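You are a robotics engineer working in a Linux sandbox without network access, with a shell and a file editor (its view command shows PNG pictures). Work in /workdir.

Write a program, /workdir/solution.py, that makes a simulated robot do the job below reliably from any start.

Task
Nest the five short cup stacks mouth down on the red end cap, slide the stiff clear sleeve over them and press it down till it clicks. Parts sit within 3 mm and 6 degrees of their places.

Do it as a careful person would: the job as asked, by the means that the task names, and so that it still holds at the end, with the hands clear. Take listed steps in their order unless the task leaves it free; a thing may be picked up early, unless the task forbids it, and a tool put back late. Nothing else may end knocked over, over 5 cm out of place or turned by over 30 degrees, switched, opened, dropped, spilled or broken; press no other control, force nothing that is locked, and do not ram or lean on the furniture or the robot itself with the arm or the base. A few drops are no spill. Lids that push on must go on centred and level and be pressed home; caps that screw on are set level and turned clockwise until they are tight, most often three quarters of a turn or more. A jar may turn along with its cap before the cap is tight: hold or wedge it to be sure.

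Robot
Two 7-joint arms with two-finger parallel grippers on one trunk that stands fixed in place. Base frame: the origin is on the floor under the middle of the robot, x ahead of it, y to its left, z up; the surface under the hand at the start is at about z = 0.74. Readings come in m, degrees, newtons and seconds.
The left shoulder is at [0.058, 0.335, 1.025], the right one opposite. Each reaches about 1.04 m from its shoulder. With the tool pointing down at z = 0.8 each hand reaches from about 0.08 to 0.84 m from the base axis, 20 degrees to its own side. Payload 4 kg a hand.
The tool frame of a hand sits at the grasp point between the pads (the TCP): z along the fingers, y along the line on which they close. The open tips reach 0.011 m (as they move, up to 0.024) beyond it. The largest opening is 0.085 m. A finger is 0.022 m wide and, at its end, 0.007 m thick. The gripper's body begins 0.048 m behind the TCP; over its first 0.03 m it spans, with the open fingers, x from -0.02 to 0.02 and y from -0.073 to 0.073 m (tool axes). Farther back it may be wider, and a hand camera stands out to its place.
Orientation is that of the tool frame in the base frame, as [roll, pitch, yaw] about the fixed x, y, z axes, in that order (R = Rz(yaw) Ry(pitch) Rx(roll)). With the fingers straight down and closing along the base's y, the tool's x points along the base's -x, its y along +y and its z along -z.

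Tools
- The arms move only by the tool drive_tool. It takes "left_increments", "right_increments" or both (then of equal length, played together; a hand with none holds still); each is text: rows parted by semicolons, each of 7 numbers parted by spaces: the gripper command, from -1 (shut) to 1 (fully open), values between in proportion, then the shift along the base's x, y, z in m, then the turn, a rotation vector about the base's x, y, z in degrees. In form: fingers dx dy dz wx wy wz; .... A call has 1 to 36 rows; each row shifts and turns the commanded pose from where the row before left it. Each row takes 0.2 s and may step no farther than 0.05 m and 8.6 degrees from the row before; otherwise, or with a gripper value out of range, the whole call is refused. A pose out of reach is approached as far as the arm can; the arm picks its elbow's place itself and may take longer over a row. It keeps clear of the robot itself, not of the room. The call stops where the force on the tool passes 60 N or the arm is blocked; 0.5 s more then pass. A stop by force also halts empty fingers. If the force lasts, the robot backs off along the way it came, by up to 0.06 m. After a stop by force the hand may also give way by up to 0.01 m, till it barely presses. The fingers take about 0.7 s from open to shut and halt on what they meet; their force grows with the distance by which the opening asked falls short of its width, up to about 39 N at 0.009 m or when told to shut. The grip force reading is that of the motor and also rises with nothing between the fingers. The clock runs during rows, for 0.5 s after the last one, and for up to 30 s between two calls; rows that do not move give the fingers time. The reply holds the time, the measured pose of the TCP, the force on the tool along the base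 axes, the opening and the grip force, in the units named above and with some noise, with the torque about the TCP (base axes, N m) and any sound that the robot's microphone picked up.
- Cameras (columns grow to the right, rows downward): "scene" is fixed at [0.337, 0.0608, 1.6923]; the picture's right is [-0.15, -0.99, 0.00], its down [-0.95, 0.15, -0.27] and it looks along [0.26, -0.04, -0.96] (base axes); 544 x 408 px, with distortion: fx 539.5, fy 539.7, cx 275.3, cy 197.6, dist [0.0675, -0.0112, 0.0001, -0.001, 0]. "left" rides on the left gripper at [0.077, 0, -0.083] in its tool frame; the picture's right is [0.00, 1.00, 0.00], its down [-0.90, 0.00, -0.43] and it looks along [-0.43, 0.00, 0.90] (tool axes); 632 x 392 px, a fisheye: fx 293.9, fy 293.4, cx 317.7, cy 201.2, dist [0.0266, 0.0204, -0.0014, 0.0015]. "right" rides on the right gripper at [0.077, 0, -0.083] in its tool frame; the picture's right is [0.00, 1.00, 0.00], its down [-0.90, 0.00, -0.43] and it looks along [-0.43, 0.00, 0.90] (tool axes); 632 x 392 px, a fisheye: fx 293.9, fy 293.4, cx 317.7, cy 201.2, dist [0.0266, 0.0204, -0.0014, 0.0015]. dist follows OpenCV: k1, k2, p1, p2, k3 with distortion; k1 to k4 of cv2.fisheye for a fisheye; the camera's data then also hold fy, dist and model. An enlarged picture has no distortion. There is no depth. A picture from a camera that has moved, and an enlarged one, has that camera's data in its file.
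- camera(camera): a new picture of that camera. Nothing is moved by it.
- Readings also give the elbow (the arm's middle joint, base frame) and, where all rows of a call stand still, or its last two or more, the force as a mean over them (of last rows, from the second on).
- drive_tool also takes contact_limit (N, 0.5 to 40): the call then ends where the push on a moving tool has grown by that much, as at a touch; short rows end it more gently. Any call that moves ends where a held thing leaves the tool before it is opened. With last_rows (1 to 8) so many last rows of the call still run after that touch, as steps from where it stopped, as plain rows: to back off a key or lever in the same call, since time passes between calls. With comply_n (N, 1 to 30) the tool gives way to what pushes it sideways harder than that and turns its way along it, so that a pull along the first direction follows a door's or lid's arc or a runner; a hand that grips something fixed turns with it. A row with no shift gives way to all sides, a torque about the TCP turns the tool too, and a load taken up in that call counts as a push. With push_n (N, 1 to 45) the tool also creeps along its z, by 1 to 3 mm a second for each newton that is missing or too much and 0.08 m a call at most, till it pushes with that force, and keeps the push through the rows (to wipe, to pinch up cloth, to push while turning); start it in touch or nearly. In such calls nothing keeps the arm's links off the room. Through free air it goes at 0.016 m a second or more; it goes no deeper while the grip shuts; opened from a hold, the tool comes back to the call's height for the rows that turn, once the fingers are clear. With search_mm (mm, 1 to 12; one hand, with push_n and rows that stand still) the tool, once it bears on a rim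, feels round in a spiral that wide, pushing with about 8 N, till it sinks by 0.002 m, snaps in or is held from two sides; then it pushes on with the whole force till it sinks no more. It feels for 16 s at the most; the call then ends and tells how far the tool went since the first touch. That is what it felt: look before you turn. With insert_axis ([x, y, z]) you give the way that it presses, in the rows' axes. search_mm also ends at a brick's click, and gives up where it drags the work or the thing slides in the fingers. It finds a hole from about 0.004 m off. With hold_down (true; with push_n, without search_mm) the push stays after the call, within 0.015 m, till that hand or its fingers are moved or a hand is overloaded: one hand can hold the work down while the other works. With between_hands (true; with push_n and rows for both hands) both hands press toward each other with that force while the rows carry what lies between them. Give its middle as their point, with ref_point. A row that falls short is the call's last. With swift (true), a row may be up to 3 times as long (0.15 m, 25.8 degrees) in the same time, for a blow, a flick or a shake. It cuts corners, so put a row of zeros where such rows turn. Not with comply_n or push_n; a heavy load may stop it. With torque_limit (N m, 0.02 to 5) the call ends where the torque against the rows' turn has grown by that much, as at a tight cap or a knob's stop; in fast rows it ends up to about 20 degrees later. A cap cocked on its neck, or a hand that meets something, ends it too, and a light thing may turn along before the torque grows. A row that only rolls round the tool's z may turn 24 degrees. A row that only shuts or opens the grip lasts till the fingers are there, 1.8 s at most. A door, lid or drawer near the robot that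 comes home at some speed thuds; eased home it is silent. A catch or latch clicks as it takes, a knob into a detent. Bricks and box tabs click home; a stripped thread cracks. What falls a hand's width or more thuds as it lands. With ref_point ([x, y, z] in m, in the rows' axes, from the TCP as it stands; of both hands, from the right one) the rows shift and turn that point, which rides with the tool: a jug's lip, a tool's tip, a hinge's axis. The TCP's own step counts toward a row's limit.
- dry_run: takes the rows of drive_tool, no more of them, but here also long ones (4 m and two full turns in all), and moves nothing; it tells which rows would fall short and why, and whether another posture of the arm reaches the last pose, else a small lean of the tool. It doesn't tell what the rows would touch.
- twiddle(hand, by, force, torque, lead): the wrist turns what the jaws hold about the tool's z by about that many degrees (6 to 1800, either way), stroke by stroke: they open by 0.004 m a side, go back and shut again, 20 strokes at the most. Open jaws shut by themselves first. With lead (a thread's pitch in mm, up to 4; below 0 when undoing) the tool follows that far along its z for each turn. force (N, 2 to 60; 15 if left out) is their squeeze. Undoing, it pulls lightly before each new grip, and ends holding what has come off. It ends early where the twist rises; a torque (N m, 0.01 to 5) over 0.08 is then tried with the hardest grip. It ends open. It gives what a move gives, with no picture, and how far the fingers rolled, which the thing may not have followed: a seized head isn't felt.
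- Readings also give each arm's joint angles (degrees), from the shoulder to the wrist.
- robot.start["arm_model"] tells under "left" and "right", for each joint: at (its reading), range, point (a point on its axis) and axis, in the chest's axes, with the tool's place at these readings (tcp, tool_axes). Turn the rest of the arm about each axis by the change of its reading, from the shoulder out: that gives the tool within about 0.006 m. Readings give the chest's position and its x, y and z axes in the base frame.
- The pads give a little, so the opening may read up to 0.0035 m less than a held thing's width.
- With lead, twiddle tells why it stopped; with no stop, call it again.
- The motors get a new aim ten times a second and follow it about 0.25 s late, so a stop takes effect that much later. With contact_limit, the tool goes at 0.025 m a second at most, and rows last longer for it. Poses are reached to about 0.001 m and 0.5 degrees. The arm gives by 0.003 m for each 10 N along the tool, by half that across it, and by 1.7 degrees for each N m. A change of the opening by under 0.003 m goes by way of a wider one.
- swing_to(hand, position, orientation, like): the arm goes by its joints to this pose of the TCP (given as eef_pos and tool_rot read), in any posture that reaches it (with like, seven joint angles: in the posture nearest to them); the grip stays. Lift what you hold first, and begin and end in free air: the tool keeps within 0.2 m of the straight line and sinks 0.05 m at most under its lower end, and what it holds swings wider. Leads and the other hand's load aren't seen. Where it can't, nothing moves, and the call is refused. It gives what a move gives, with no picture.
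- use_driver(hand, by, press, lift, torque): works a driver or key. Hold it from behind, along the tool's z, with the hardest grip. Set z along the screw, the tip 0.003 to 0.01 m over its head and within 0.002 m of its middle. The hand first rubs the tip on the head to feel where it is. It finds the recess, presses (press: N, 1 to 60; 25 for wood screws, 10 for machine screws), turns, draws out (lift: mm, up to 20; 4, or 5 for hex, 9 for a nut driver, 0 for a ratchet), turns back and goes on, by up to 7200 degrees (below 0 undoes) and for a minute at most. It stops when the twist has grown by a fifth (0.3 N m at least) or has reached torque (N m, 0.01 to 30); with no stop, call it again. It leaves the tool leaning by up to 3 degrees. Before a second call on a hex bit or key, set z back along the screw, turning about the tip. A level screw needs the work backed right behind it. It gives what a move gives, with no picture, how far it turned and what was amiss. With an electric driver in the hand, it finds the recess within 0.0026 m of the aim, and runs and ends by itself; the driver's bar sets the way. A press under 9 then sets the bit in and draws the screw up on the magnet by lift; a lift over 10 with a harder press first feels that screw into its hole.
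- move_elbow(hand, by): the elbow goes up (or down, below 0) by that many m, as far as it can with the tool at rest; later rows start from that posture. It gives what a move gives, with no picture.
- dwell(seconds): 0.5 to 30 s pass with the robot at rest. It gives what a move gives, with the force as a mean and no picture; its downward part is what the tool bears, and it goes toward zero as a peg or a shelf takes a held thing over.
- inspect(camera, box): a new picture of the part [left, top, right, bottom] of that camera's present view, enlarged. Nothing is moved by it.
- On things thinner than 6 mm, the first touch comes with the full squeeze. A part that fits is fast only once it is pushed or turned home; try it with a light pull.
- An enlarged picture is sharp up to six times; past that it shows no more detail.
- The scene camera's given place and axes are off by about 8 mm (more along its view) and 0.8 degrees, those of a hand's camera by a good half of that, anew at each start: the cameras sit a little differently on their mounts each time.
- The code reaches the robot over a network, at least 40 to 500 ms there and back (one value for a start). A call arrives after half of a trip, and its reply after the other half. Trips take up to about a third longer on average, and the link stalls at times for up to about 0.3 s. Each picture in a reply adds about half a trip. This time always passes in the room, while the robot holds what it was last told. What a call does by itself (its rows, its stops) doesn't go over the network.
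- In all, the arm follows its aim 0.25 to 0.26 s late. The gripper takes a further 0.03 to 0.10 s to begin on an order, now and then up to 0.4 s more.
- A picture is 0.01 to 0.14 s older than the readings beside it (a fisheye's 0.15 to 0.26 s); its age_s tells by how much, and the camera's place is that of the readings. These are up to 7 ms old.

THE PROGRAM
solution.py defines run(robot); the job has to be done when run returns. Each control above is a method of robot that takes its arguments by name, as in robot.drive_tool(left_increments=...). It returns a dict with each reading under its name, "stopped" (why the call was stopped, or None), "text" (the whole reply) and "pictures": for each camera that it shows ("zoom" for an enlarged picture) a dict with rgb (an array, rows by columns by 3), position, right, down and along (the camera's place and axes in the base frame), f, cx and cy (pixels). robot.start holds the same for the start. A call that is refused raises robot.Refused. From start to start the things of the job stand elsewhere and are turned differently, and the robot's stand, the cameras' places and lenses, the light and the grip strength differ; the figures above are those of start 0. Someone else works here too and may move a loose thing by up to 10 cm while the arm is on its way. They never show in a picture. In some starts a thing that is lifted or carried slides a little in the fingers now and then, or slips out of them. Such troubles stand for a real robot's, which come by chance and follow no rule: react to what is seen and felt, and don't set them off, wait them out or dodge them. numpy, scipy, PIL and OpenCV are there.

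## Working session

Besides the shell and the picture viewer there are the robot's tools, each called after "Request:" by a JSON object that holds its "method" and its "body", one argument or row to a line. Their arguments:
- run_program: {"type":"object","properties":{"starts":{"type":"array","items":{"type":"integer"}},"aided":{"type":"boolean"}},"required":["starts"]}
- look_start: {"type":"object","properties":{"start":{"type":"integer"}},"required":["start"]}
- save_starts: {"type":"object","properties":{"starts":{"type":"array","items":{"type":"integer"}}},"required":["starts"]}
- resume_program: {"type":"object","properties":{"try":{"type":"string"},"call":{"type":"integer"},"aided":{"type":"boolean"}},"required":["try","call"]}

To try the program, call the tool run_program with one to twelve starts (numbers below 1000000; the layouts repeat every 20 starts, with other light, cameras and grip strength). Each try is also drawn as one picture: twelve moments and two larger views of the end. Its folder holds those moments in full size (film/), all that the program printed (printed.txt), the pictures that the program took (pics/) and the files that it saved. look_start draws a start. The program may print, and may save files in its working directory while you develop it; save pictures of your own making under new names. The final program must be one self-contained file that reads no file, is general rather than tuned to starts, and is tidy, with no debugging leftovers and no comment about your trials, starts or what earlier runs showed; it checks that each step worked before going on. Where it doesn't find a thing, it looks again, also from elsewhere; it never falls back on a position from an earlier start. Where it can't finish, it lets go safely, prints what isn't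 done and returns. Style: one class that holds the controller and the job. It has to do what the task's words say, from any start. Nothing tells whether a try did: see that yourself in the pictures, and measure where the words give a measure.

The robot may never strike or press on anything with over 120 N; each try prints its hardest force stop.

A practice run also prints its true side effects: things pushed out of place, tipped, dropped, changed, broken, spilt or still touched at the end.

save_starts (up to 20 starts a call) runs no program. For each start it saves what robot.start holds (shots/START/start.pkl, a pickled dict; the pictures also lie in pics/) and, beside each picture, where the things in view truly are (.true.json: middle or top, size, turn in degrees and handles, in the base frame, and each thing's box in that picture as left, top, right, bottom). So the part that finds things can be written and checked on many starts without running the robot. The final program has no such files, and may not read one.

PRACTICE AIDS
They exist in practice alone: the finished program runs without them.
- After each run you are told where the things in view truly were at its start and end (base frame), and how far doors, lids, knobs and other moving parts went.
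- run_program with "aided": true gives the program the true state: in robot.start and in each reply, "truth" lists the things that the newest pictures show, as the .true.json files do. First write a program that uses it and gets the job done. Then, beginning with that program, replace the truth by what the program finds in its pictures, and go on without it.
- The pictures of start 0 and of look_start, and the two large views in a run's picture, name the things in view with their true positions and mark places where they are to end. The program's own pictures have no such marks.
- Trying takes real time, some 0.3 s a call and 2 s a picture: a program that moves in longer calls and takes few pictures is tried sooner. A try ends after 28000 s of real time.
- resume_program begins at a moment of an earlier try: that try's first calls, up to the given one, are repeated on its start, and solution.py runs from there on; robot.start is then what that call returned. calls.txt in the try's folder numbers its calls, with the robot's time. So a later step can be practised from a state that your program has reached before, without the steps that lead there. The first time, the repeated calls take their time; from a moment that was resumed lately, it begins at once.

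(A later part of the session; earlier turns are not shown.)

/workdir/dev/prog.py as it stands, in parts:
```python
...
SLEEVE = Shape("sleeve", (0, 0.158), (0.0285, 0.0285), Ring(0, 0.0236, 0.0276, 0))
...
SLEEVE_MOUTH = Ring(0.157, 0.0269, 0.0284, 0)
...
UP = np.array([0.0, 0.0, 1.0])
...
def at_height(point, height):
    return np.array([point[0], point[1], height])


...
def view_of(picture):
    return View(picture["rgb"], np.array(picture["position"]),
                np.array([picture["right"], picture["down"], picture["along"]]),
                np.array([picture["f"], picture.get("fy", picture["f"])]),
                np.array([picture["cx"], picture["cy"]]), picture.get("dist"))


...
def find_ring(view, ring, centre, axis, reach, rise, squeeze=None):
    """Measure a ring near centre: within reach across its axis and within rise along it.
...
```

Request:
{"method": "run_program", "body": {
  "starts": [312,313,314,315,316,317,318,319,320,321,322,323]
}}

```text
start 312: the program ran to its end; ended at 437 s after 251 calls; force stops 0; side effects: none; picture: runs/024_start312/film.png
truly, at the start (base frame, m): five-cup stack middle [0.569, 0.14, 0.773], turned 156.0 degrees; five-cup stack middle [0.634, 0.315, 0.773], turned 15.0 degrees; five-cup stack middle [0.709, 0.123, 0.773], turned 62.0 degrees; five-cup stack middle [0.718, 0.307, 0.773], turned -120.0 degrees; five-cup stack middle [0.625, -0.153, 0.773], turned -93.0 degrees; stiff clear sleeve middle [0.727, -0.314, 0.819], turned 18.0 degrees; red scrap tray middle [0.435, 0.49, 0.751], turned -90.0 degrees; brass cone nut middle [0.435, 0.61, 0.861], turned -90.0 degrees; nylon pilot cone middle [0.435, 0.61, 0.835], turned -90.0 degrees; red sleeve end cap middle [0.72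, -0.015, 0.756], turned -90.0 degrees; new curling die middle [0.435, 0.61, 0.81], turned -90.0 degrees; blue hose plug middle [0.545, -0.557, 0.748], turned -180.0 degrees; red hose plug middle [0.465, -0.562, 0.748], turned -180.0 degrees
truly, at the end (base frame, m): five-cup stack middle [0.72, -0.014, 0.827], turned 141.0 degrees; five-cup stack middle [0.72, -0.014, 0.869], turned -26.0 degrees; five-cup stack middle [0.72, -0.014, 0.785], turned 52.0 degrees; five-cup stack middle [0.72, -0.014, 0.848], turned -153.0 degrees; five-cup stack middle [0.72, -0.014, 0.806], turned -92.0 degrees; stiff clear sleeve middle [0.72, -0.014, 0.831], turned 42.0 degrees; red scrap tray middle [0.435, 0.49, 0.751], turned -90.0 degrees; yellow hose plug middle [0.385, -0.552, 0.748], turned -180.0 degrees; red hose plug middle [0.465, -0.562, 0.748], turned -180.0 degrees; blue hose plug middle [0.545, -0.557, 0.748], turned -180.0 degrees; worn curling die middle [0.435, 0.715, 0.748], turned -78.0 degrees; curling punch leaflet middle [0.703, 0.65, 0.873], turned -90.0 degrees
Setback: the cup stack is not where it should be.
Done: the stacks are nested on the cap and the sleeve has clicked home.

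start 313: the program ran to its end; ended at 358 s after 227 calls; force stops 0; side effects: none; picture: runs/024_start313/film.png
truly, at the start (base frame, m): five-cup stack middle [0.518, 0.038, 0.773], turned -22.0 degrees; five-cup stack middle [0.654, 0.191, 0.773], turned -160.0 degrees; five-cup stack middle [0.652, 0.023, 0.773], turned 133.0 degrees; five-cup stack middle [0.691, 0.106, 0.773], turned 17.0 degrees; five-cup stack middle [0.583, -0.182, 0.773], turned -56.0 degrees; stiff clear sleeve middle [0.675, -0.349, 0.819], turned 38.0 degrees; brass cone nut middle [0.385, 0.51, 0.861], turned -90.0 degrees; nylon pilot cone middle [0.385, 0.51, 0.835], turned -90.0 degrees; new curling die middle [0.385, 0.51, 0.81], turned -90.0 degrees; worn curling die middle [0.385, 0.615, 0.748], turned -78.0 degrees; curling punch leaflet middle [0.653, 0.55, 0.873], turned -90.0 degrees; red sleeve end cap middle [0.67, -0.115, 0.756], turned -90.0 degrees; brass ejector middle [0.479, 0.895, 0.774], turned -90.0 degrees; red scrap tray middle [0.385, 0.39, 0.751], turned -90.0 degrees; brass ejector middle [0.537, 0.895, 0.774], turned -90.0 degrees; brass ejector middle [0.595, 0.895, 0.774], turned -90.0 degrees
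truly, at the end (base frame, m): five-cup stack middle [0.669, -0.114, 0.827], turned -21.0 degrees; five-cup stack middle [0.669, -0.114, 0.869], turned 175.0 degrees; five-cup stack middle [0.669, -0.114, 0.806], turned 120.0 degrees; five-cup stack middle [0.669, -0.114, 0.848], turned 18.0 degrees; five-cup stack middle [0.669, -0.115, 0.785], turned -53.0 degrees; stiff clear sleeve middle [0.67, -0.115, 0.831], turned 58.0 degrees; red scrap tray middle [0.385, 0.39, 0.751], turned -90.0 degrees; curling punch leaflet middle [0.653, 0.55, 0.873], turned -90.0 degrees; worn curling die middle [0.385, 0.615, 0.748], turned -78.0 degrees; red hose plug middle [0.415, -0.662, 0.748], turned -180.0 degrees; blue hose plug middle [0.495, -0.657, 0.748], turned -180.0 degrees; yellow hose plug middle [0.335, -0.652, 0.748], turned -180.0 degrees
Done: the stacks are nested on the cap and the sleeve has clicked home.

start 314: the program ran to its end; ended at 365 s after 226 calls; force stops 0; side effects: none; picture: runs/024_start314/film.png
truly, at the start (base frame, m): five-cup stack middle [0.544, -0.025, 0.773], turned -8.0 degrees; five-cup stack middle [0.62, 0.139, 0.773], turned -22.0 degrees; five-cup stack middle [0.64, -0.052, 0.773], turned -98.0 degrees; five-cup stack middle [0.743, 0.249, 0.773], turned -6.0 degrees; five-cup stack middle [0.597, -0.159, 0.773], turned 42.0 degrees; stiff clear sleeve middle [0.739, -0.241, 0.819], turned 95.0 degrees; red sleeve end cap middle [0.72, -0.065, 0.756], turned -90.0 degrees
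truly, at the end (base frame, m): five-cup stack middle [0.721, -0.065, 0.827], turned -25.0 degrees; five-cup stack middle [0.721, -0.065, 0.848], turned -31.0 degrees; five-cup stack middle [0.721, -0.065, 0.785], turned -85.0 degrees; five-cup stack middle [0.721, -0.064, 0.869], turned -23.0 degrees; five-cup stack middle [0.721, -0.065, 0.806], turned 43.0 degrees; stiff clear sleeve middle [0.72, -0.065, 0.831], turned 109.0 degrees; new curling die middle [0.435, 0.56, 0.81], turned -90.0 degrees; red scrap tray middle [0.435, 0.44, 0.751], turned -90.0 degrees; yellow hose plug middle [0.385, -0.602, 0.748], turned -180.0 degrees; red hose plug middle [0.465, -0.612, 0.748], turned -180.0 degrees; blue hose plug middle [0.545, -0.607, 0.748], turned -180.0 degrees; worn curling die middle [0.435, 0.665, 0.748], turned -78.0 degrees; curling punch leaflet middle [0.703, 0.6, 0.873], turned -90.0 degrees
Done: the stacks are nested on the cap and the sleeve has clicked home.

start 315: the program ran to its end; ended at 386 s after 255 calls; force stops 0; side effects: none; picture: runs/024_start315/film.png
truly, at the start (base frame, m): five-cup stack middle [0.583, 0.335, 0.773], turned -95.0 degrees; five-cup stack middle [0.666, 0.42, 0.773], turned 169.0 degrees; five-cup stack middle [0.619, 0.227, 0.773], turned -43.0 degrees; five-cup stack middle [0.727, 0.313, 0.773], turned -83.0 degrees; five-cup stack middle [0.558, 0.115, 0.773], turned 170.0 degrees; stiff clear sleeve middle [0.578, 0.025, 0.819], turned 43.0 degrees; brass cone nut middle [0.435, 0.71, 0.861], turned -90.0 degrees; red scrap tray middle [0.435, 0.59, 0.751], turned -90.0 degrees; nylon pilot cone middle [0.435, 0.71, 0.835], turned -90.0 degrees; new curling die middle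 [0.435, 0.71, 0.81], turned -90.0 degrees; curling punch leaflet middle [0.704, 0.75, 0.873], turned -90.0 degrees; red sleeve end cap middle [0.72, 0.085, 0.756], turned -90.0 degrees; worn curling die middle [0.435, 0.815, 0.748], turned -78.0 degrees; blue hose plug middle [0.545, -0.457, 0.748], turned -180.0 degrees; red hose plug middle [0.465, -0.462, 0.748], turned -180.0 degrees
truly, at the end (base frame, m): five-cup stack middle [0.72, 0.084, 0.848], turned -115.0 degrees; five-cup stack middle [0.72, 0.084, 0.869], turned 134.0 degrees; five-cup stack middle [0.72, 0.084, 0.806], turned -53.0 degrees; five-cup stack middle [0.72, 0.084, 0.827], turned -105.0 degrees; five-cup stack middle [0.72, 0.084, 0.785], turned -174.0 degrees; stiff clear sleeve middle [0.72, 0.085, 0.831], turned 54.0 degrees; red hose plug middle [0.465, -0.462, 0.748], turned -180.0 degrees; yellow hose plug middle [0.385, -0.452, 0.748], turned -180.0 degrees; blue hose plug middle [0.545, -0.457, 0.748], turned -180.0 degrees
Setback: a cup stack is no longer where it was.
Done: the stacks are nested on the cap and the sleeve has clicked home.

start 316: the program ran to its end; ended at 387 s after 237 calls; force stops 0; side effects: none; picture: runs/024_start316/film.png
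truly, at the start (base frame, m): five-cup stack middle [0.565, 0.171, 0.773], turned -84.0 degrees; five-cup stack middle [0.641, 0.27, 0.773], turned -10.0 degrees; five-cup stack middle [0.651, 0.154, 0.773], turned -67.0 degrees; five-cup stack middle [0.749, 0.26, 0.773], turned 147.0 degrees; five-cup stack middle [0.552, 0.09, 0.773], turned -14.0 degrees; stiff clear sleeve middle [0.619, -0.117, 0.819], turned 107.0 degrees; red scrap tray middle [0.385, 0.54, 0.751], turned -90.0 degrees; brass cone nut middle [0.385, 0.66, 0.861], turned -90.0 degrees; nylon pilot cone middle [0.385, 0.66, 0.835], turned -90.0 degrees; new curling die middle [0.385, 0.66, 0.81], turned -90.0 degrees; curling punch leaflet middle [0.653, 0.7, 0.873], turned -90.0 degrees; red sleeve end cap middle [0.67, 0.035, 0.756], turned -90.0 degrees
truly, at the end (base frame, m): five-cup stack middle [0.67, 0.037, 0.827], turned -87.0 degrees; five-cup stack middle [0.67, 0.037, 0.848], turned -32.0 degrees; five-cup stack middle [0.669, 0.036, 0.785], turned -74.0 degrees; five-cup stack middle [0.67, 0.037, 0.869], turned 125.0 degrees; five-cup stack middle [0.669, 0.037, 0.806], turned -22.0 degrees; stiff clear sleeve middle [0.67, 0.036, 0.831], turned 117.0 degrees; red hose plug middle [0.415, -0.512, 0.748], turned -180.0 degrees; blue hose plug middle [0.495, -0.507, 0.748], turned -180.0 degrees; red scrap tray middle [0.385, 0.54, 0.751], turned -90.0 degrees; yellow hose plug middle [0.335, -0.502, 0.748], turned -180.0 degrees; curling punch leaflet middle [0.653, 0.7, 0.873], turned -90.0 degrees
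Setback: a cup stack is no longer where it was.
Done: the stacks are nested on the cap and the sleeve has clicked home.

start 317: the program ran to its end; ended at 465 s after 273 calls; force stops 0; side effects: none; picture: runs/024_start317/film.png
truly, at the start (base frame, m): five-cup stack middle [0.585, 0.225, 0.773], turned 145.0 degrees; five-cup stack middle [0.715, 0.279, 0.773], turned 56.0 degrees; five-cup stack middle [0.721, 0.154, 0.773], turned 72.0 degrees; five-cup stack middle [0.718, 0.378, 0.773], turned -4.0 degrees; five-cup stack middle [0.639, 0.061, 0.773], turned 71.0 degrees; stiff clear sleeve middle [0.648, -0.11, 0.819], turned -14.0 degrees; red sleeve end cap middle [0.72, 0.035, 0.756], turned -90.0 degrees; red scrap tray middle [0.435, 0.54, 0.751], turned -90.0 degrees
truly, at the end (base frame, m): five-cup stack middle [0.72, 0.037, 0.827], turned 136.0 degrees; five-cup stack middle [0.72, 0.037, 0.848], turned 22.0 degrees; five-cup stack middle [0.72, 0.036, 0.785], turned 61.0 degrees; five-cup stack middle [0.721, 0.036, 0.869], turned -69.0 degrees; five-cup stack middle [0.72, 0.037, 0.806], turned 54.0 degrees; stiff clear sleeve middle [0.72, 0.036, 0.831], turned -6.0 degrees; red hose plug middle [0.465, -0.512, 0.748], turned -180.0 degrees; yellow hose plug middle [0.385, -0.502, 0.748], turned -180.0 degrees; red scrap tray middle [0.435, 0.54, 0.751], turned -90.0 degrees; blue hose plug middle [0.545, -0.507, 0.748], turned -180.0 degrees; curling punch leaflet middle [0.703, 0.7, 0.873], turned -90.0 degrees
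Setback: a cup stack is no longer where it was.
Setback: the cup stack slipped out of the fingers.
Done: the stacks are nested on the cap and the sleeve has clicked home.

start 318: the program ran to its end; ended at 431 s after 248 calls; force stops 0; side effects: none; picture: runs/024_start318/film.png
truly, at the start (base frame, m): five-cup stack middle [0.73, 0.268, 0.773], turned -156.0 degrees; five-cup stack middle [0.572, 0.254, 0.773], turned 12.0 degrees; five-cup stack middle [0.648, 0.15, 0.773], turned 128.0 degrees; five-cup stack middle [0.79, 0.352, 0.773], turned -139.0 degrees; five-cup stack middle [0.636, -0.032, 0.773], turned -85.0 degrees; stiff clear sleeve middle [0.655, -0.114, 0.819], turned 90.0 degrees; red sleeve end cap middle [0.72, 0.035, 0.756], turned -90.0 degrees; red scrap tray middle [0.435, 0.54, 0.751], turned -90.0 degrees; brass cone nut middle [0.435, 0.66, 0.861], turned -90.0 degrees; nylon pilot cone middle [0.435, 0.66, 0.835], turned -90.0 degrees
truly, at the end (base frame, m): five-cup stack middle [0.72, 0.035, 0.827], turned -175.0 degrees; five-cup stack middle [0.72, 0.035, 0.848], turned -3.0 degrees; five-cup stack middle [0.72, 0.035, 0.806], turned 120.0 degrees; five-cup stack middle [0.72, 0.035, 0.869], turned -167.0 degrees; five-cup stack middle [0.72, 0.035, 0.785], turned -64.0 degrees; stiff clear sleeve middle [0.72, 0.035, 0.831], turned 99.0 degrees; yellow hose plug middle [0.385, -0.502, 0.748], turned -180.0 degrees; red hose plug middle [0.465, -0.512, 0.748], turned -180.0 degrees; blue hose plug middle [0.545, -0.507, 0.748], turned -180.0 degrees; curling punch leaflet middle [0.703, 0.7, 0.873], turned -90.0 degrees
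Setback: the cup stack slipped out of the fingers.
Done: the stacks are nested on the cap and the sleeve has clicked home.

start 319: the program ran to its end; ended at 438 s after 251 calls; force stops 0; side effects: none; picture: runs/024_start319/film.png
truly, at the start (base frame, m): five-cup stack middle [0.582, 0.132, 0.773], turned -133.0 degrees; five-cup stack middle [0.69, 0.094, 0.773], turned 34.0 degrees; five-cup stack middle [0.74, -0.009, 0.773], turned -170.0 degrees; five-cup stack middle [0.68, 0.198, 0.773], turned -96.0 degrees; five-cup stack middle [0.591, -0.095, 0.773], turned -151.0 degrees; stiff clear sleeve middle [0.712, -0.361, 0.819], turned 121.0 degrees; red sleeve end cap middle [0.72, -0.115, 0.756], turned -90.0 degrees; red scrap tray middle [0.435, 0.39, 0.751], turned -90.0 degrees; brass cone nut middle [0.435, 0.51, 0.861], turned -90.0 degrees
truly, at the end (base frame, m): five-cup stack middle [0.721, -0.115, 0.848], turned -171.0 degrees; five-cup stack middle [0.721, -0.114, 0.827], turned 16.0 degrees; five-cup stack middle [0.72, -0.114, 0.785], turned -179.0 degrees; five-cup stack middle [0.721, -0.115, 0.869], turned -118.0 degrees; five-cup stack middle [0.72, -0.114, 0.806], turned -156.0 degrees; stiff clear sleeve middle [0.72, -0.114, 0.831], turned 141.0 degrees; nylon pilot cone middle [0.435, 0.51, 0.835], turned -90.0 degrees; new curling die middle [0.435, 0.51, 0.81], turned -90.0 degrees; red scrap tray middle [0.435, 0.39, 0.751], turned -90.0 degrees; curling punch leaflet middle [0.703, 0.55, 0.873], turned -90.0 degrees; yellow hose plug middle [0.385, -0.652, 0.748], turned -180.0 degrees; red hose plug middle [0.465, -0.662, 0.748], turned -180.0 degrees; blue hose plug middle [0.545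, -0.657, 0.748], turned -180.0 degrees
Setback: the cup stack slipped out of the fingers.
Done: the stacks are nested on the cap and the sleeve has clicked home.

start 320: the program ran to its end; ended at 622 s after 426 calls; force stops 0; side effects: tube cap was pushed out of place; picture: runs/024_start320/film.png
truly, at the start (base frame, m): five-cup stack middle [0.602, 0.177, 0.773], turned 136.0 degrees; five-cup stack middle [0.647, 0.308, 0.773], turned -174.0 degrees; five-cup stack middle [0.711, 0.078, 0.773], turned 66.0 degrees; five-cup stack middle [0.76, 0.278, 0.773], turned -32.0 degrees; five-cup stack middle [0.576, 0.086, 0.773], turned 95.0 degrees; stiff clear sleeve middle [0.574, -0.223, 0.819], turned 109.0 degrees; red sleeve end cap middle [0.67, -0.015, 0.756], turned -90.0 degrees; red scrap tray middle [0.385, 0.49, 0.751], turned -90.0 degrees; sleeving leaflet middle [0.868, -0.027, 0.873], turned -91.0 degrees; brass cone nut middle [0.385, 0.61, 0.861], turned -90.0 degrees; nylon pilot cone middle [0.385, 0.61, 0.835], turned -90.0 degrees; new curling die middle [0.385, 0.61, 0.81], turned -90.0 degrees
truly, at the end (base frame, m): five-cup stack middle [0.633, -0.122, 0.819], turned 129.0 degrees; five-cup stack middle [0.633, -0.122, 0.861], turned 160.0 degrees; five-cup stack middle [0.633, -0.122, 0.777], turned 42.0 degrees; five-cup stack middle [0.633, -0.122, 0.84], turned -57.0 degrees; five-cup stack middle [0.633, -0.122, 0.798], turned 63.0 degrees; stiff clear sleeve middle [0.632, -0.123, 0.823], turned 125.0 degrees; red scrap tray middle [0.385, 0.49, 0.751], turned -90.0 degrees; red hose plug middle [0.415, -0.562, 0.748], turned -180.0 degrees; blue hose plug middle [0.495, -0.557, 0.748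], turned -180.0 degrees; yellow hose plug middle [0.335, -0.552, 0.748], turned -180.0 degrees; curling punch leaflet middle [0.653, 0.65, 0.873], turned -90.0 degrees; worn curling die middle [0.385, 0.715, 0.748], turned -78.0 degrees
Setback: the sleeve is not where it should be in the fingers.
Setback: the top of the pile cannot be made out.
Setback: the top of the pile cannot be made out.
Setback: the top of the pile cannot be made out.
Setback: the top of the pile cannot be made out.
Setback: the top of the pile cannot be made out.
Setback: the top of the pile cannot be made out.
Setback: the top of the pile cannot be made out.
Setback: the top of the pile cannot be made out.
Setback: the top of the pile cannot be made out.
Setback: the top of the pile cannot be made out.
Setback: the top of the pile cannot be made out.
Setback: the top of the pile cannot be made out.
Setback: the top of the pile cannot be made out.
Setback: the top of the pile cannot be made out.
Setback: the top of the pile cannot be made out.
Setback: the top of the pile cannot be made out.
Setback: the top of the pile cannot be made out.
Setback: the top of the pile cannot be made out.
Setback: the top of the pile cannot be made out.
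Not done: 5 of 5 stacks are nested; the sleeve is not on.

start 321: the program ran to its end; ended at 368 s after 226 calls; force stops 0; side effects: none; picture: runs/024_start321/film.png
truly, at the start (base frame, m): five-cup stack middle [0.564, 0.273, 0.773], turned -15.0 degrees; five-cup stack middle [0.586, 0.378, 0.773], turned 68.0 degrees; five-cup stack middle [0.731, 0.2, 0.773], turned -29.0 degrees; five-cup stack middle [0.675, 0.407, 0.773], turned -91.0 degrees; five-cup stack middle [0.614, 0.128, 0.773], turned 29.0 degrees; stiff clear sleeve middle [0.727, -0.112, 0.819], turned -141.0 degrees; red scrap tray middle [0.435, 0.59, 0.751], turned -90.0 degrees; brass cone nut middle [0.435, 0.71, 0.861], turned -90.0 degrees; nylon pilot cone middle [0.435, 0.71, 0.835], turned -90.0 degrees; new curling die middle [0.435, 0.71, 0.81], turned -90.0 degrees; curling punch leaflet middle [0.704, 0.75, 0.873], turned -90.0 degrees; red sleeve end cap middle [0.72, 0.085, 0.756], turned -90.0 degrees
truly, at the end (base frame, m): five-cup stack middle [0.721, 0.085, 0.827], turned -29.0 degrees; five-cup stack middle [0.721, 0.085, 0.848], turned 39.0 degrees; five-cup stack middle [0.721, 0.085, 0.806], turned -37.0 degrees; five-cup stack middle [0.721, 0.086, 0.869], turned -117.0 degrees; five-cup stack middle [0.721, 0.085, 0.785], turned 30.0 degrees; stiff clear sleeve middle [0.72, 0.085, 0.831], turned -126.0 degrees; red hose plug middle [0.465, -0.462, 0.748], turned -180.0 degrees; yellow hose plug middle [0.385, -0.452, 0.748], turned -180.0 degrees; blue hose plug middle [0.545, -0.457, 0.748], turned -180.0 degrees; red scrap tray middle [0.435, 0.59, 0.751], turned -90.0 degrees; new curling die middle [0.435, 0.71,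 0.81], turned -90.0 degrees
Done: the stacks are nested on the cap and the sleeve has clicked home.

start 322: the program ran to its end; ended at 366 s after 222 calls; force stops 0; side effects: none; picture: runs/024_start322/film.png
truly, at the start (base frame, m): five-cup stack middle [0.565, 0.148, 0.773], turned 110.0 degrees; five-cup stack middle [0.619, 0.294, 0.773], turned -115.0 degrees; five-cup stack middle [0.685, 0.145, 0.773], turned -24.0 degrees; five-cup stack middle [0.722, 0.231, 0.773], turned 67.0 degrees; five-cup stack middle [0.515, -0.148, 0.773], turned 13.0 degrees; stiff clear sleeve middle [0.648, -0.145, 0.819], turned 107.0 degrees; red scrap tray middle [0.385, 0.49, 0.751], turned -90.0 degrees; red sleeve end cap middle [0.67, -0.015, 0.756], turned -90.0 degrees; brass cone nut middle [0.385, 0.61, 0.861], turned -90.0 degrees; nylon pilot cone middle [0.385, 0.61, 0.835], turned -90.0 degrees; new curling die middle [0.385, 0.61, 0.81], turned -90.0 degrees
truly, at the end (base frame, m): five-cup stack middle [0.67, -0.015, 0.806], turned 101.0 degrees; five-cup stack middle [0.669, -0.014, 0.869], turned -145.0 degrees; five-cup stack middle [0.67, -0.015, 0.785], turned -53.0 degrees; five-cup stack middle [0.669, -0.015, 0.848], turned 41.0 degrees; five-cup stack middle [0.67, -0.015, 0.827], turned 3.0 degrees; stiff clear sleeve middle [0.67, -0.015, 0.831], turned 116.0 degrees; red scrap tray middle [0.385, 0.49, 0.751], turned -90.0 degrees; red hose plug middle [0.415, -0.562, 0.748], turned -180.0 degrees; blue hose plug middle [0.495, -0.557, 0.748], turned -180.0 degrees; yellow hose plug middle [0.335, -0.552, 0.748], turned -180.0 degrees; curling punch leaflet middle [0.654, 0.65, 0.873], turned -90.0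 degrees; worn curling die middle [0.385, 0.715, 0.748], turned -78.0 degrees
Done: the stacks are nested on the cap and the sleeve has clicked home.

start 323: the program ran to its end; ended at 609 s after 336 calls; force stops 0; side effects: none; picture: runs/024_start323/film.png
truly, at the start (base frame, m): five-cup stack middle [0.517, -0.026, 0.773], turned 109.0 degrees; five-cup stack middle [0.662, 0.184, 0.773], turned -29.0 degrees; five-cup stack middle [0.644, 0.073, 0.773], turned -37.0 degrees; five-cup stack middle [0.853, 0.198, 0.773], turned -12.0 degrees; five-cup stack middle [0.582, -0.301, 0.773], turned 179.0 degrees; stiff clear sleeve middle [0.632, -0.157, 0.819], turned -11.0 degrees; red sleeve end cap middle [0.67, -0.065, 0.756], turned -90.0 degrees; red scrap tray middle [0.385, 0.44, 0.751], turned -90.0 degrees; brass cone nut middle [0.385, 0.56, 0.861], turned -90.0 degrees; nylon pilot cone middle [0.385, 0.56, 0.835], turned -90.0 degrees; blue hose plug middle [0.495, -0.607, 0.748], turned -180.0 degrees; new curling die middle [0.385, 0.56, 0.81], turned -90.0 degrees
truly, at the end (base frame, m): five-cup stack middle [0.67, -0.065, 0.806], turned 81.0 degrees; five-cup stack middle [0.67, -0.065, 0.827], turned -79.0 degrees; five-cup stack middle [0.67, -0.065, 0.785], turned -62.0 degrees; five-cup stack middle [0.67, -0.065, 0.869], turned -19.0 degrees; five-cup stack middle [0.67, -0.065, 0.848], turned -147.0 degrees; stiff clear sleeve middle [0.67, -0.065, 0.831], turned 98.0 degrees; red scrap tray middle [0.385, 0.44, 0.751], turned -90.0 degrees; red hose plug middle [0.415, -0.612, 0.748], turned -180.0 degrees; curling punch leaflet middle [0.653, 0.6, 0.873], turned -90.0 degrees; blue hose plug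 middle [0.495, -0.607, 0.748], turned -180.0 degrees; yellow hose plug middle [0.335, -0.602, 0.748], turned -180.0 degrees
Setback: a cup stack is no longer where it was.
Setback: the sleeve slipped out of the fingers.
Done: the stacks are nested on the cap and the sleeve has clicked home.
```

```bash
cd /workdir; ls runs/024_start320 runs/024_start320/pics | head -30; ls runs/024_start320/pics | wc -l; sed -n 195,260p runs/024_start320/calls.txt | cut -c1-260; cat dev/calls.py
```

```text
runs/024_start320:
calls.txt
film
film.png
pics
printed.txt
solution.py

runs/024_start320/pics:
000_left.json
000_left.png
000_right.json
000_right.png
000_scene.json
000_scene.png
009_left.json
009_left.png
010_zoom.json
010_zoom.png
013_zoom.json
013_zoom.png
015_zoom.json
015_zoom.png
018_zoom.json
018_zoom.png
020_zoom.json
020_zoom.png
023_zoom.json
023_zoom.png
025_zoom.json
348
195 307.1 s drive_tool
196 307.2 s inspect
197 307.6 s inspect
198 308.8 s drive_tool
199 310.6 s drive_tool
200 312.6 s drive_tool
201 314.7 s drive_tool
202 316.7 s drive_tool
203 318.8 s drive_tool
204 320.8 s drive_tool
205 322.8 s drive_tool
206 324.2 s drive_tool
207 324.3 s inspect
208 324.8 s inspect
209 326.0 s drive_tool
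210 327.8 s drive_tool
211 329.8 s drive_tool
212 331.8 s drive_tool
213 334.1 s drive_tool
214 336.1 s drive_tool
215 338.1 s drive_tool
216 340.3 s drive_tool
217 342.4 s drive_tool
218 344.4 s drive_tool
219 346.0 s drive_tool
220 347.4 s drive_tool
221 347.6 s inspect
222 348.0 s inspect
223 352.8 s drive_tool
224 353.9 s drive_tool
225 355.8 s drive_tool
226 358.1 s drive_tool
227 360.6 s drive_tool
228 362.4 s drive_tool
229 363.8 s drive_tool
230 365.2 s drive_tool
231 366.6 s drive_tool
232 367.6 s drive_tool
233 370.6 s drive_tool
234 375.1 s drive_tool
235 375.2 s inspect
236 375.7 s inspect
237 376.1 s inspect
238 376.5 s inspect
239 377.0 s inspect
240 377.5 s inspect
241 379.3 s drive_tool
242 380.4 s drive_tool
243 384.6 s drive_tool
244 388.4 s drive_tool
245 388.5 s inspect
246 389.0 s inspect
247 389.5 s inspect
248 390.0 s inspect
249 390.5 s inspect
250 391.0 s inspect
251 392.8 s drive_tool
252 393.9 s drive_tool
253 397.3 s drive_tool
254 401.1 s drive_tool
255 401.2 s inspect
256 401.7 s inspect
257 402.2 s inspect
258 402.7 s inspect
259 403.2 s inspect
260 403.7 s inspect
import sys,pickle,glob,numpy as np
d=glob.glob('/workdir/runs/'+sys.argv[1])[0]; log=pickle.load(open(d+'/log.pkl','rb'))
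for i in range(int(sys.argv[2]),min(int(sys.argv[3])+1,len(log))):
    n,k,o=log[i]
    if n in('drive_tool','start','swing_to'):
        h='left' if 'left_increments' in k or n=='start' or k.get('hand')=='left' else 'right'
        r=np.array([[float(x) for x in row.split()] for row in k[h+'_increments'].split(';')]) if n=='drive_tool' else np.zeros((1,7))
        print(i,h[0],len(r),np.round(r[:,1:4].sum(0)*1e3).astype(int),np.round(r[:,4:].sum(0)).astype(int),'->',o[h+'_eef_pos'],np.round(o[h+'_tool_rot']).astype(int),np.round(o[h+'_joint angles']).astype(int),'w',o[h+'_grip_width'],o[h+'_grasp_force'],o.get('heard') or '',(o['stopped'] or '')[-40:], o['text'][:150].replace('\n','|') if not o['text'].startswith('time') and not o['stopped'] else '')
    else: print(i,n,[ (t['name'][:4],t['centre'],t['tilt']) for t in o.get('truth',[]) if ('five' in t['name'] or 'clear' in t['name']) and t['tilt']>0])
```

View /workdir/runs/024_start320/film.png

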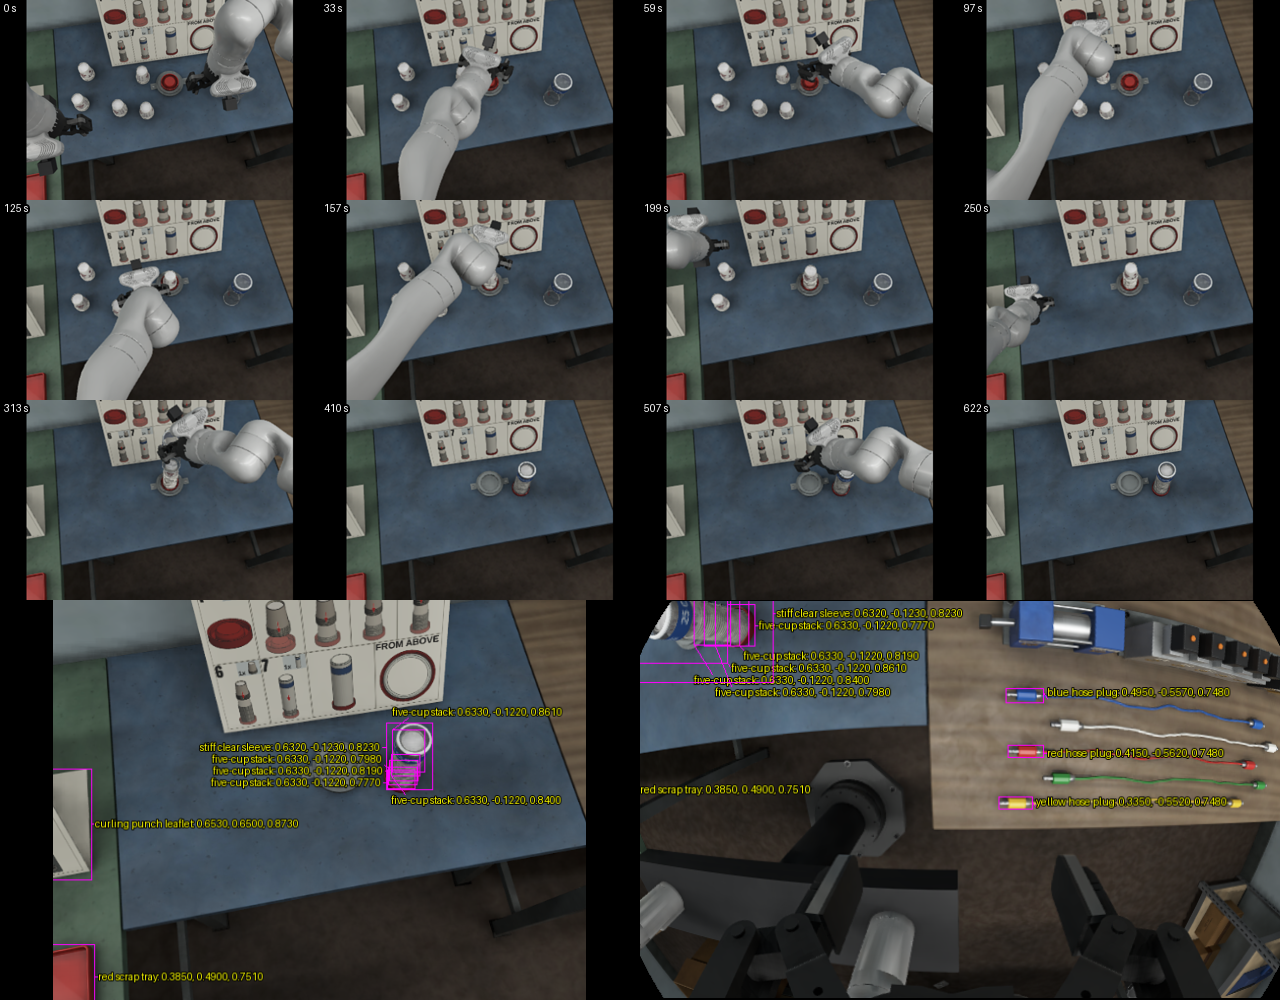

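```bash
cd /workdir/runs/024_start320; ls pics | grep -E '^(1[89]|2[0-2])' | grep png | tr '\n' ' '; python3 - <<'EOF'
import json,glob,cv2,numpy as np
fs=[f for f in sorted(glob.glob('pics/*.png')) if 184<=int(f[5:8])<=223]
ims=[]
for f in fs:
    j=json.load(open(f[:-4]+'.json')); print(f,np.round(j['position'],4),np.round(j['along'],3))
    im=cv2.resize(cv2.imread(f),(400,400)); cv2.putText(im,f[5:8],(5,25),0,.8,(0,255,255),2); ims.append(im)
ims=ims[-8:]
while len(ims)%4: ims.append(ims[0]*0)
cv2.imwrite('/workdir/dev/a.png',np.vstack([np.hstack(ims[i:i+4]) for i in range(0,len(ims),4)]))
EOF
sed -n 183,196p calls.txt
```

```text
180_zoom.png 183_left.png 184_zoom.png 187_zoom.png 195_zoom.png 208_zoom.png 213_zoom.png 216_right.png 217_zoom.png 221_zoom.png 228_zoom.png 229_zoom.png pics/184_zoom.png [0.672  0.3092 0.964 ] [ 0.076 -0.001 -0.997]
pics/187_zoom.png [0.6734 0.3089 0.8997] [ 0.076 -0.001 -0.997]
pics/195_zoom.png [ 0.6891 -0.0275  1.0556] [ 0.073 -0.044 -0.996]
pics/208_zoom.png [ 0.6916 -0.0262  1.0837] [ 0.066 -0.042 -0.997]
pics/213_zoom.png [ 0.6751 -0.0113  1.0836] [ 0.219  0.12  -0.968]
pics/216_right.png [ 0.5808 -0.2206  1.0536] [ 0.242  0.054 -0.969]
pics/217_zoom.png [ 0.5808 -0.2206  1.0537] [ 0.242  0.055 -0.969]
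pics/221_zoom.png [ 0.5786 -0.2228  0.9867] [ 0.238  0.054 -0.97 ]
183 289.9 s drive_tool
184 290.9 s drive_tool
185 291.0 s camera
186 291.3 s inspect
187 292.6 s drive_tool
188 296.2 s drive_tool
189 296.3 s inspect
190 297.7 s drive_tool
191 299.5 s drive_tool
192 300.9 s drive_tool
193 302.8 s drive_tool
194 305.0 s drive_tool
195 307.1 s drive_tool
196 307.2 s inspect
```

View /workdir/dev/a.png

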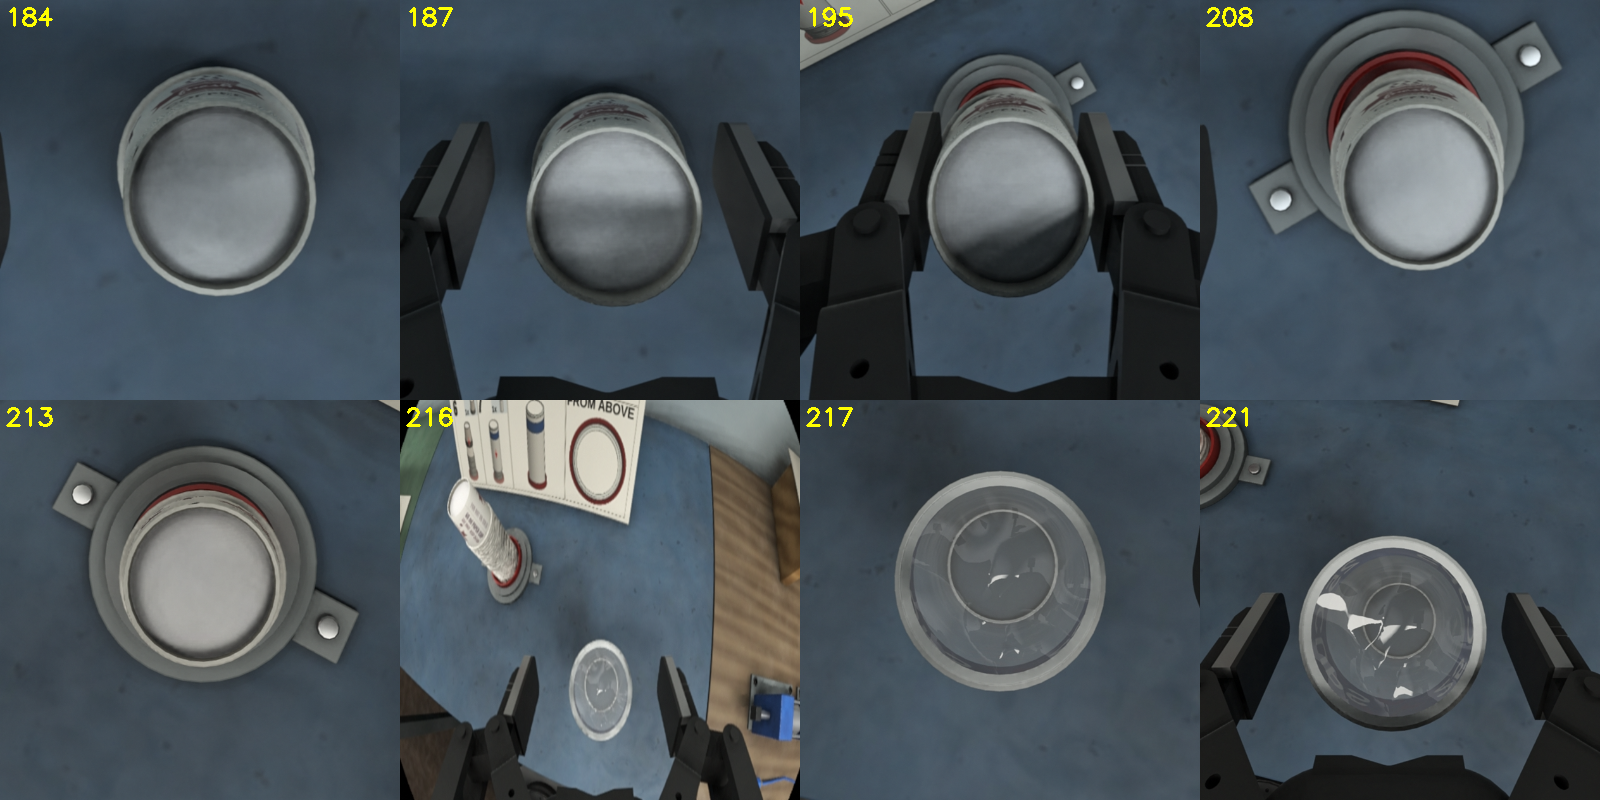

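```bash
cd /workdir/runs/024_start320; python3 - <<'EOF'
import json,glob,cv2,numpy as np
fs=[f for f in sorted(glob.glob('pics/*.png')) if 222<=int(f[5:8])<=280]
ims=[]
for f in fs[:8]:
    j=json.load(open(f[:-4]+'.json')); print(f,np.round(j['position'],4),np.round(j['along'],3))
    im=cv2.resize(cv2.imread(f),(400,400)); cv2.putText(im,f[5:8],(5,25),0,.8,(0,255,255),2); ims.append(im)
while len(ims)%4: ims.append(ims[0]*0)
cv2.imwrite('/workdir/dev/a.png',np.vstack([np.hstack(ims[i:i+4]) for i in range(0,len(ims),4)]))
EOF
cat pics/228_zoom.json | head -40
```

```text
pics/228_zoom.png [ 0.6723 -0.0128  1.1641] [ 0.22   0.114 -0.969]
pics/229_zoom.png [ 0.6723 -0.0129  1.164 ] [ 0.22   0.114 -0.969]
pics/240_zoom.png [ 0.6751 -0.0111  1.1005] [ 0.225  0.107 -0.968]
pics/241_zoom.png [ 0.675  -0.011   1.1004] [ 0.225  0.107 -0.968]
pics/256_zoom.png [ 0.6751 -0.0117  1.0026] [ 0.241  0.116 -0.964]
pics/257_zoom.png [ 0.6751 -0.0118  1.0025] [ 0.241  0.116 -0.964]
pics/271_zoom.png [ 0.6808 -0.0091  1.0848] [ 0.162  0.082 -0.983]
pics/272_zoom.png [ 0.6808 -0.009   1.0845] [ 0.161  0.082 -0.984]
{"position": [0.6723, -0.0128, 1.1641], "right": [0.4589, -0.8884, -0.0003], "down": [-0.8608, -0.4446, -0.2478], "along": [0.22, 0.1139, -0.9688], "f": 1346.0, "cx": 319.4, "cy": -91.0, "age_s": 0.232}
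```

View /workdir/dev/a.png

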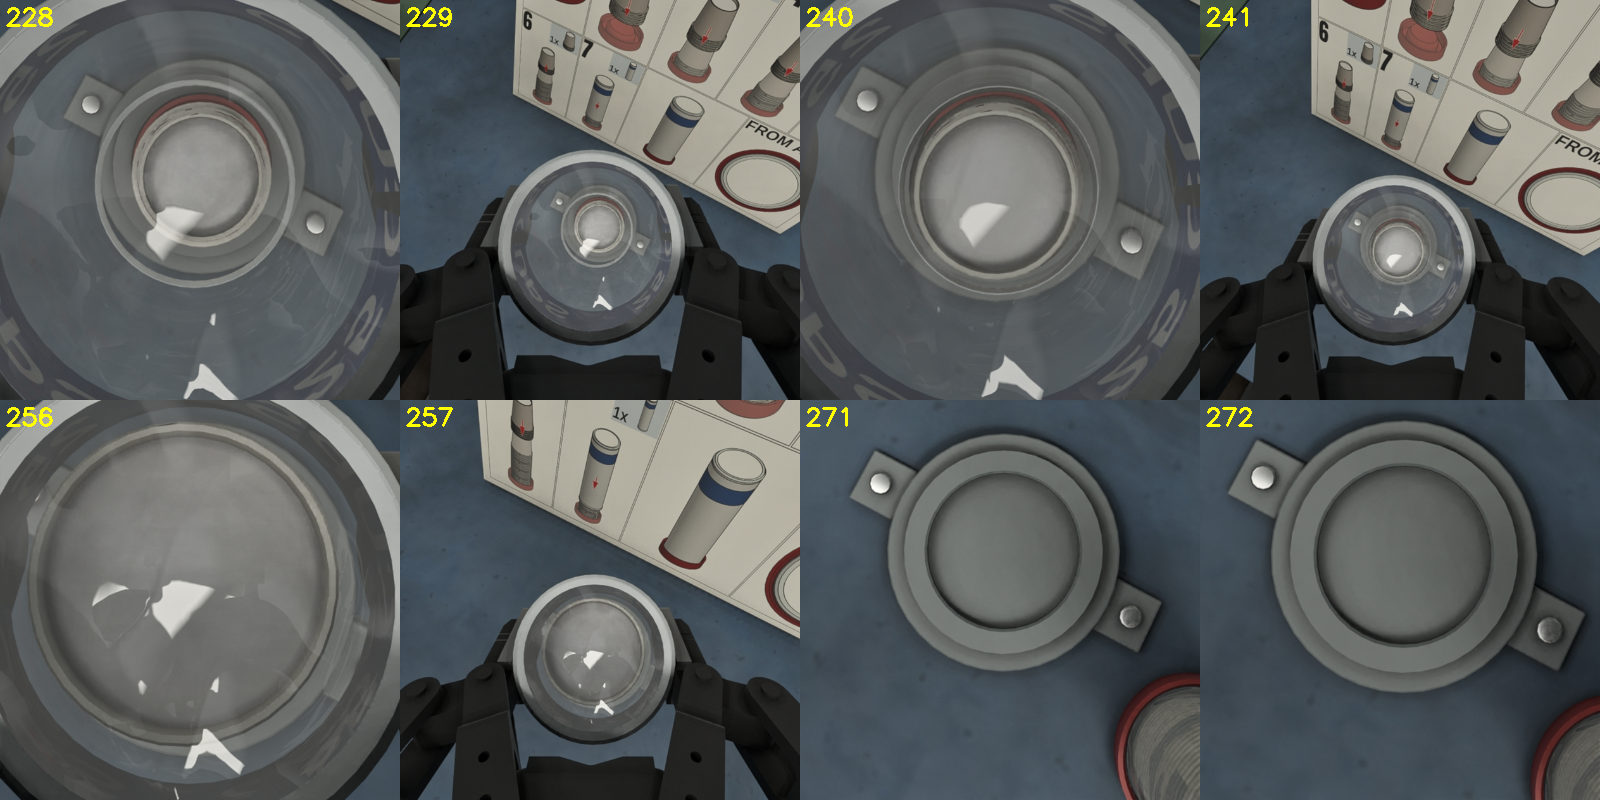

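```bash
cd /workdir/dev; cat > t17.py <<'EOF'
import json,sys
from prog import *
np.set_printoptions(precision=4,suppress=True,linewidth=200)
def load(f):
    j=json.load(open(f+'.json')); j['rgb']=cv2.imread(f+'.png')[...,::-1].copy(); return view_of(j)
d='/workdir/runs/024_start320/pics/'
for a,b in (('228','229'),('240','241'),('256','257')):
    v=load(d+b+'_zoom'); m=load(d+a+'_zoom')
    g=np.array([0.67,-0.015,v.origin[2]-0.09])
    q,c=find_ring(v,SLEEVE.ring,g,UP,0.012,0.02); print(b,'top q',round(q,2),c,'below cam',v.origin[2]-c[2])
    for dz in np.arange(0.076,0.104,0.002):
        q2,c2=find_ring(v,SLEEVE.ring,at_height(c,v.origin[2]-dz),UP,0.012,0); print(f'{dz:.3f}:{q2:.2f}',end=' ')
    print()
    q,c2=find_ring(m,SLEEVE_MOUTH,c-0.157*UP,UP,0.018,0.02); print(a,'mouth q',round(q,2),c2,'below cam',v.origin[2]-c2[2]-0.157)
EOF
python3 t17.py; cat mkres.py; cat exp_slip.py | head -50
```

```text
229 top q 0.6 [ 0.6668 -0.0128  1.0673] below cam 0.0967262272332916
0.076:0.27 0.078:0.26 0.080:0.26 0.082:0.28 0.084:0.31 0.086:0.36 0.088:0.38 0.090:0.29 0.092:0.42 0.094:0.61 0.096:0.49 0.098:0.40 0.100:0.44 0.102:0.47 
228 mouth q 0.89 [ 0.6663 -0.0134  0.9128] below cam 0.09421215320922952
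241 top q 0.6 [ 0.6708 -0.0113  1.0038] below cam 0.0965702451072783
0.076:0.26 0.078:0.20 0.080:0.23 0.082:0.20 0.084:0.25 0.086:0.34 0.088:0.43 0.090:0.23 0.092:0.47 0.094:0.63 0.096:0.52 0.098:0.43 0.100:0.48 0.102:0.41 
240 mouth q 0.52 [ 0.6684 -0.0147  0.8589] below cam 0.08451302424615761
257 top q 0.6 [ 0.6728 -0.0109  0.9059] below cam 0.09663192984084013
0.076:0.19 0.078:0.21 0.080:0.19 0.082:0.24 0.084:0.29 0.086:0.28 0.088:0.36 0.090:0.21 0.092:0.37 0.094:0.65 0.096:0.49 0.098:0.43 0.100:0.35 0.102:0.31 
256 mouth q 0.16 [ 0.6658 -0.0226  0.7679] below cam 0.07757357386442945
"""python3 mkres.py RUN NESTED ROUNDS: appends to solution.py a stub that reuses that run's calibration"""
import sys,re
T=open(f'/workdir/runs/{sys.argv[1]}/trace.txt').read()
v=[[float(y) for y in x.split()] for x in re.findall(r'\[([^\]]*)\]',re.search(r' cap (\[.*)',T)[1])]
open('/workdir/solution.py','a').write(f'''
_V = [np.array(x) for x in {v}]
CupSleever.find_cap = lambda self: _V[0] / 1e3
def _cal(self, cap):
    self.cap = cap; self.table = cap[2] - 0.025; self.nested = {sys.argv[2]}; self.pile = self.seat(self.nested - 1) if self.nested else cap
    self.mount_errors = {{'left': np.r_[_V[1] / 1e3, _V[2] / 10], 'right': np.r_[_V[3] / 1e3, _V[4] / 10]}}
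    _w(' cap', *_V)
CupSleever.calibrate = _cal
ROUNDS = {sys.argv[3]}
''')

import random as _random
_dr = CupSleever.drive; _pk = CupSleever.pick; _SL = {'n': 0, 't': None, 'sleeve': 0}
def _pick(self, plan):
    _SL['t'] = None; _pk(self, plan)
    rnd = _SL.setdefault('rnd', _random.Random(int(self.robot.start['left_eef_pos'][0] * 1e4) + SEED))
    sl = plan.part.shape is SLEEVE
    p = (P_SLEEVE if not _SL['sleeve'] else 0.1) if sl else P_STACK * (_SL['n'] < 2)
    if rnd.random() < p:
        _SL['t'] = self.readings['time'] + rnd.uniform(*WHEN); _SL['n'] += not sl; _SL['sleeve'] += sl
def _drive(self, steps, **options):
    if self.load and _SL['t'] and not self.sleeved:
        k = max(0, int((_SL['t'] - self.readings['time'] - 0.2) / 0.2))
        if k < min(len(steps), 33):
            f = lambda w: 2 * w / FULL_OPENING - 1
            rows = [(f(self.opening if i < k else self.grip.wide), *(steps[i] if i <= k and i < len(steps) else np.zeros(6))) for i in range(k + 3)]
            self.readings = self.robot.drive_tool(**{self.hand + '_increments': '; '.join(' '.join(f'{v:.5f}' for v in r) for r in rows)}, **options)
            m = mouth(in_base(self.load, self.pose))
            _w('   DROPPED', self.load.shape.name, 'on', self.nested, f'from cap {apart(m, self.cap) * 1e3:.0f} height {(m[2] - self.table) * 1e3:.0f}'); self.opening = self.grip.wide; self.load = None; _SL['t'] = None
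            raise RuntimeError('dropped on purpose')
    return _dr(self, steps, **options)
CupSleever.pick = _pick; CupSleever.drive = _drive
_wk = CupSleever.work; _PR = {'best': -1, 'n': 0}
def _work(self):
    if self.nested > _PR['best']: _PR.update(best=self.nested, n=0)
    _PR['n'] += 1
    if _PR['n'] > 6: raise KeyError('no progress')
    return _wk(self)
CupSleever.work = _work
SEED, P_SLEEVE, P_STACK, WHEN = 0, 0.9, 0.3, (2.5, 5.5)
```

```bash
cd /workdir/runs; python3 - <<'EOF'
import glob,re
for f in sorted(glob.glob('0[12]*/trace.txt')):
    L=open(f).read().split('\n')
    out=[]
    for i,l in enumerate(L):
        if 'ring mouth' in l:
            q=re.search(r'q=([\d.]+) d=\[(.*?)\]',l); n=re.search(r'q=([\d.]+) d=\[(.*?)\]',L[i+1])
            who='over' if 'bring_over_pile' in ' '.join(x for x in L[max(0,i-12):i] if 'feel_way' in x or 'bring_over' in x)[-60:] else 'retry'
            out.append(f"{who} m{q[1]} dz{q[2].split()[2]} t{n[1]}")
    if out: print(f[:-10],' | '.join(out))
EOF
```

```text
013_start1 over m0.91 dz0.8 t0.65
013_start9 over m0.89 dz0.9 t0.69
014_start200 over m1.00 dz-0.3 t0.58
014_start201 over m0.83 dz-11.1 t0.53
014_start202 over m0.84 dz1. t0.57
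014_start203 over m0.84 dz1.6 t0.62
014_start204 over m0.97 dz2.6 t0.49
014_start205 over m0.88 dz2.3 t0.35 | over m0.94 dz0.5 t0.64
014_start206 over m0.81 dz0.8 t0.58
014_start207 over m0.85 dz1.1 t0.61
014_start208 over m0.85 dz1.8 t0.59
014_start210 over m0.90 dz2.1 t0.50
014_start211 over m0.87 dz1.7 t0.57
016_start209 over m0.98 dz1.9 t0.64
017_start12 over m0.88 dz0.8 t0.57
017_start14 over m0.90 dz2.2 t0.58
017_start15 over m0.79 dz1. t0.65
017_start16 over m0.87 dz5.1 t0.66
017_start17 over m0.80 dz1.3 t0.60
019_start19 over m0.82 dz2.6 t0.62
020_start7 over m0.88 dz1. t0.71
021_start19 over m0.76 dz2.7 t0.56
021_start5 over m0.44 dz-0.9 t0.31 | retry m0.51 dz13.8 t0.26 | retry m0.51 dz0.7 t0.17 | retry m0.50 dz-1.7 t0.30 | retry m0.46 dz0.4 t0.30 | retry m0.54 dz-1.4 t0.40 | retry m0.52 dz-0.2 t0.29 | retry m0.55 dz8.3 t0.24 | retry m0.59 dz0.2 t0.28 | retry m0.55 dz1.8 t0.22 | retry m0.62 dz0.8 t0.17 | retry m0.65 dz5.5 t0.12 | retry m0.58 dz4.2 t0.27 | retry m0.58 dz3.5 t0.24
023_start5 over m0.85 dz0.8 t0.56
```

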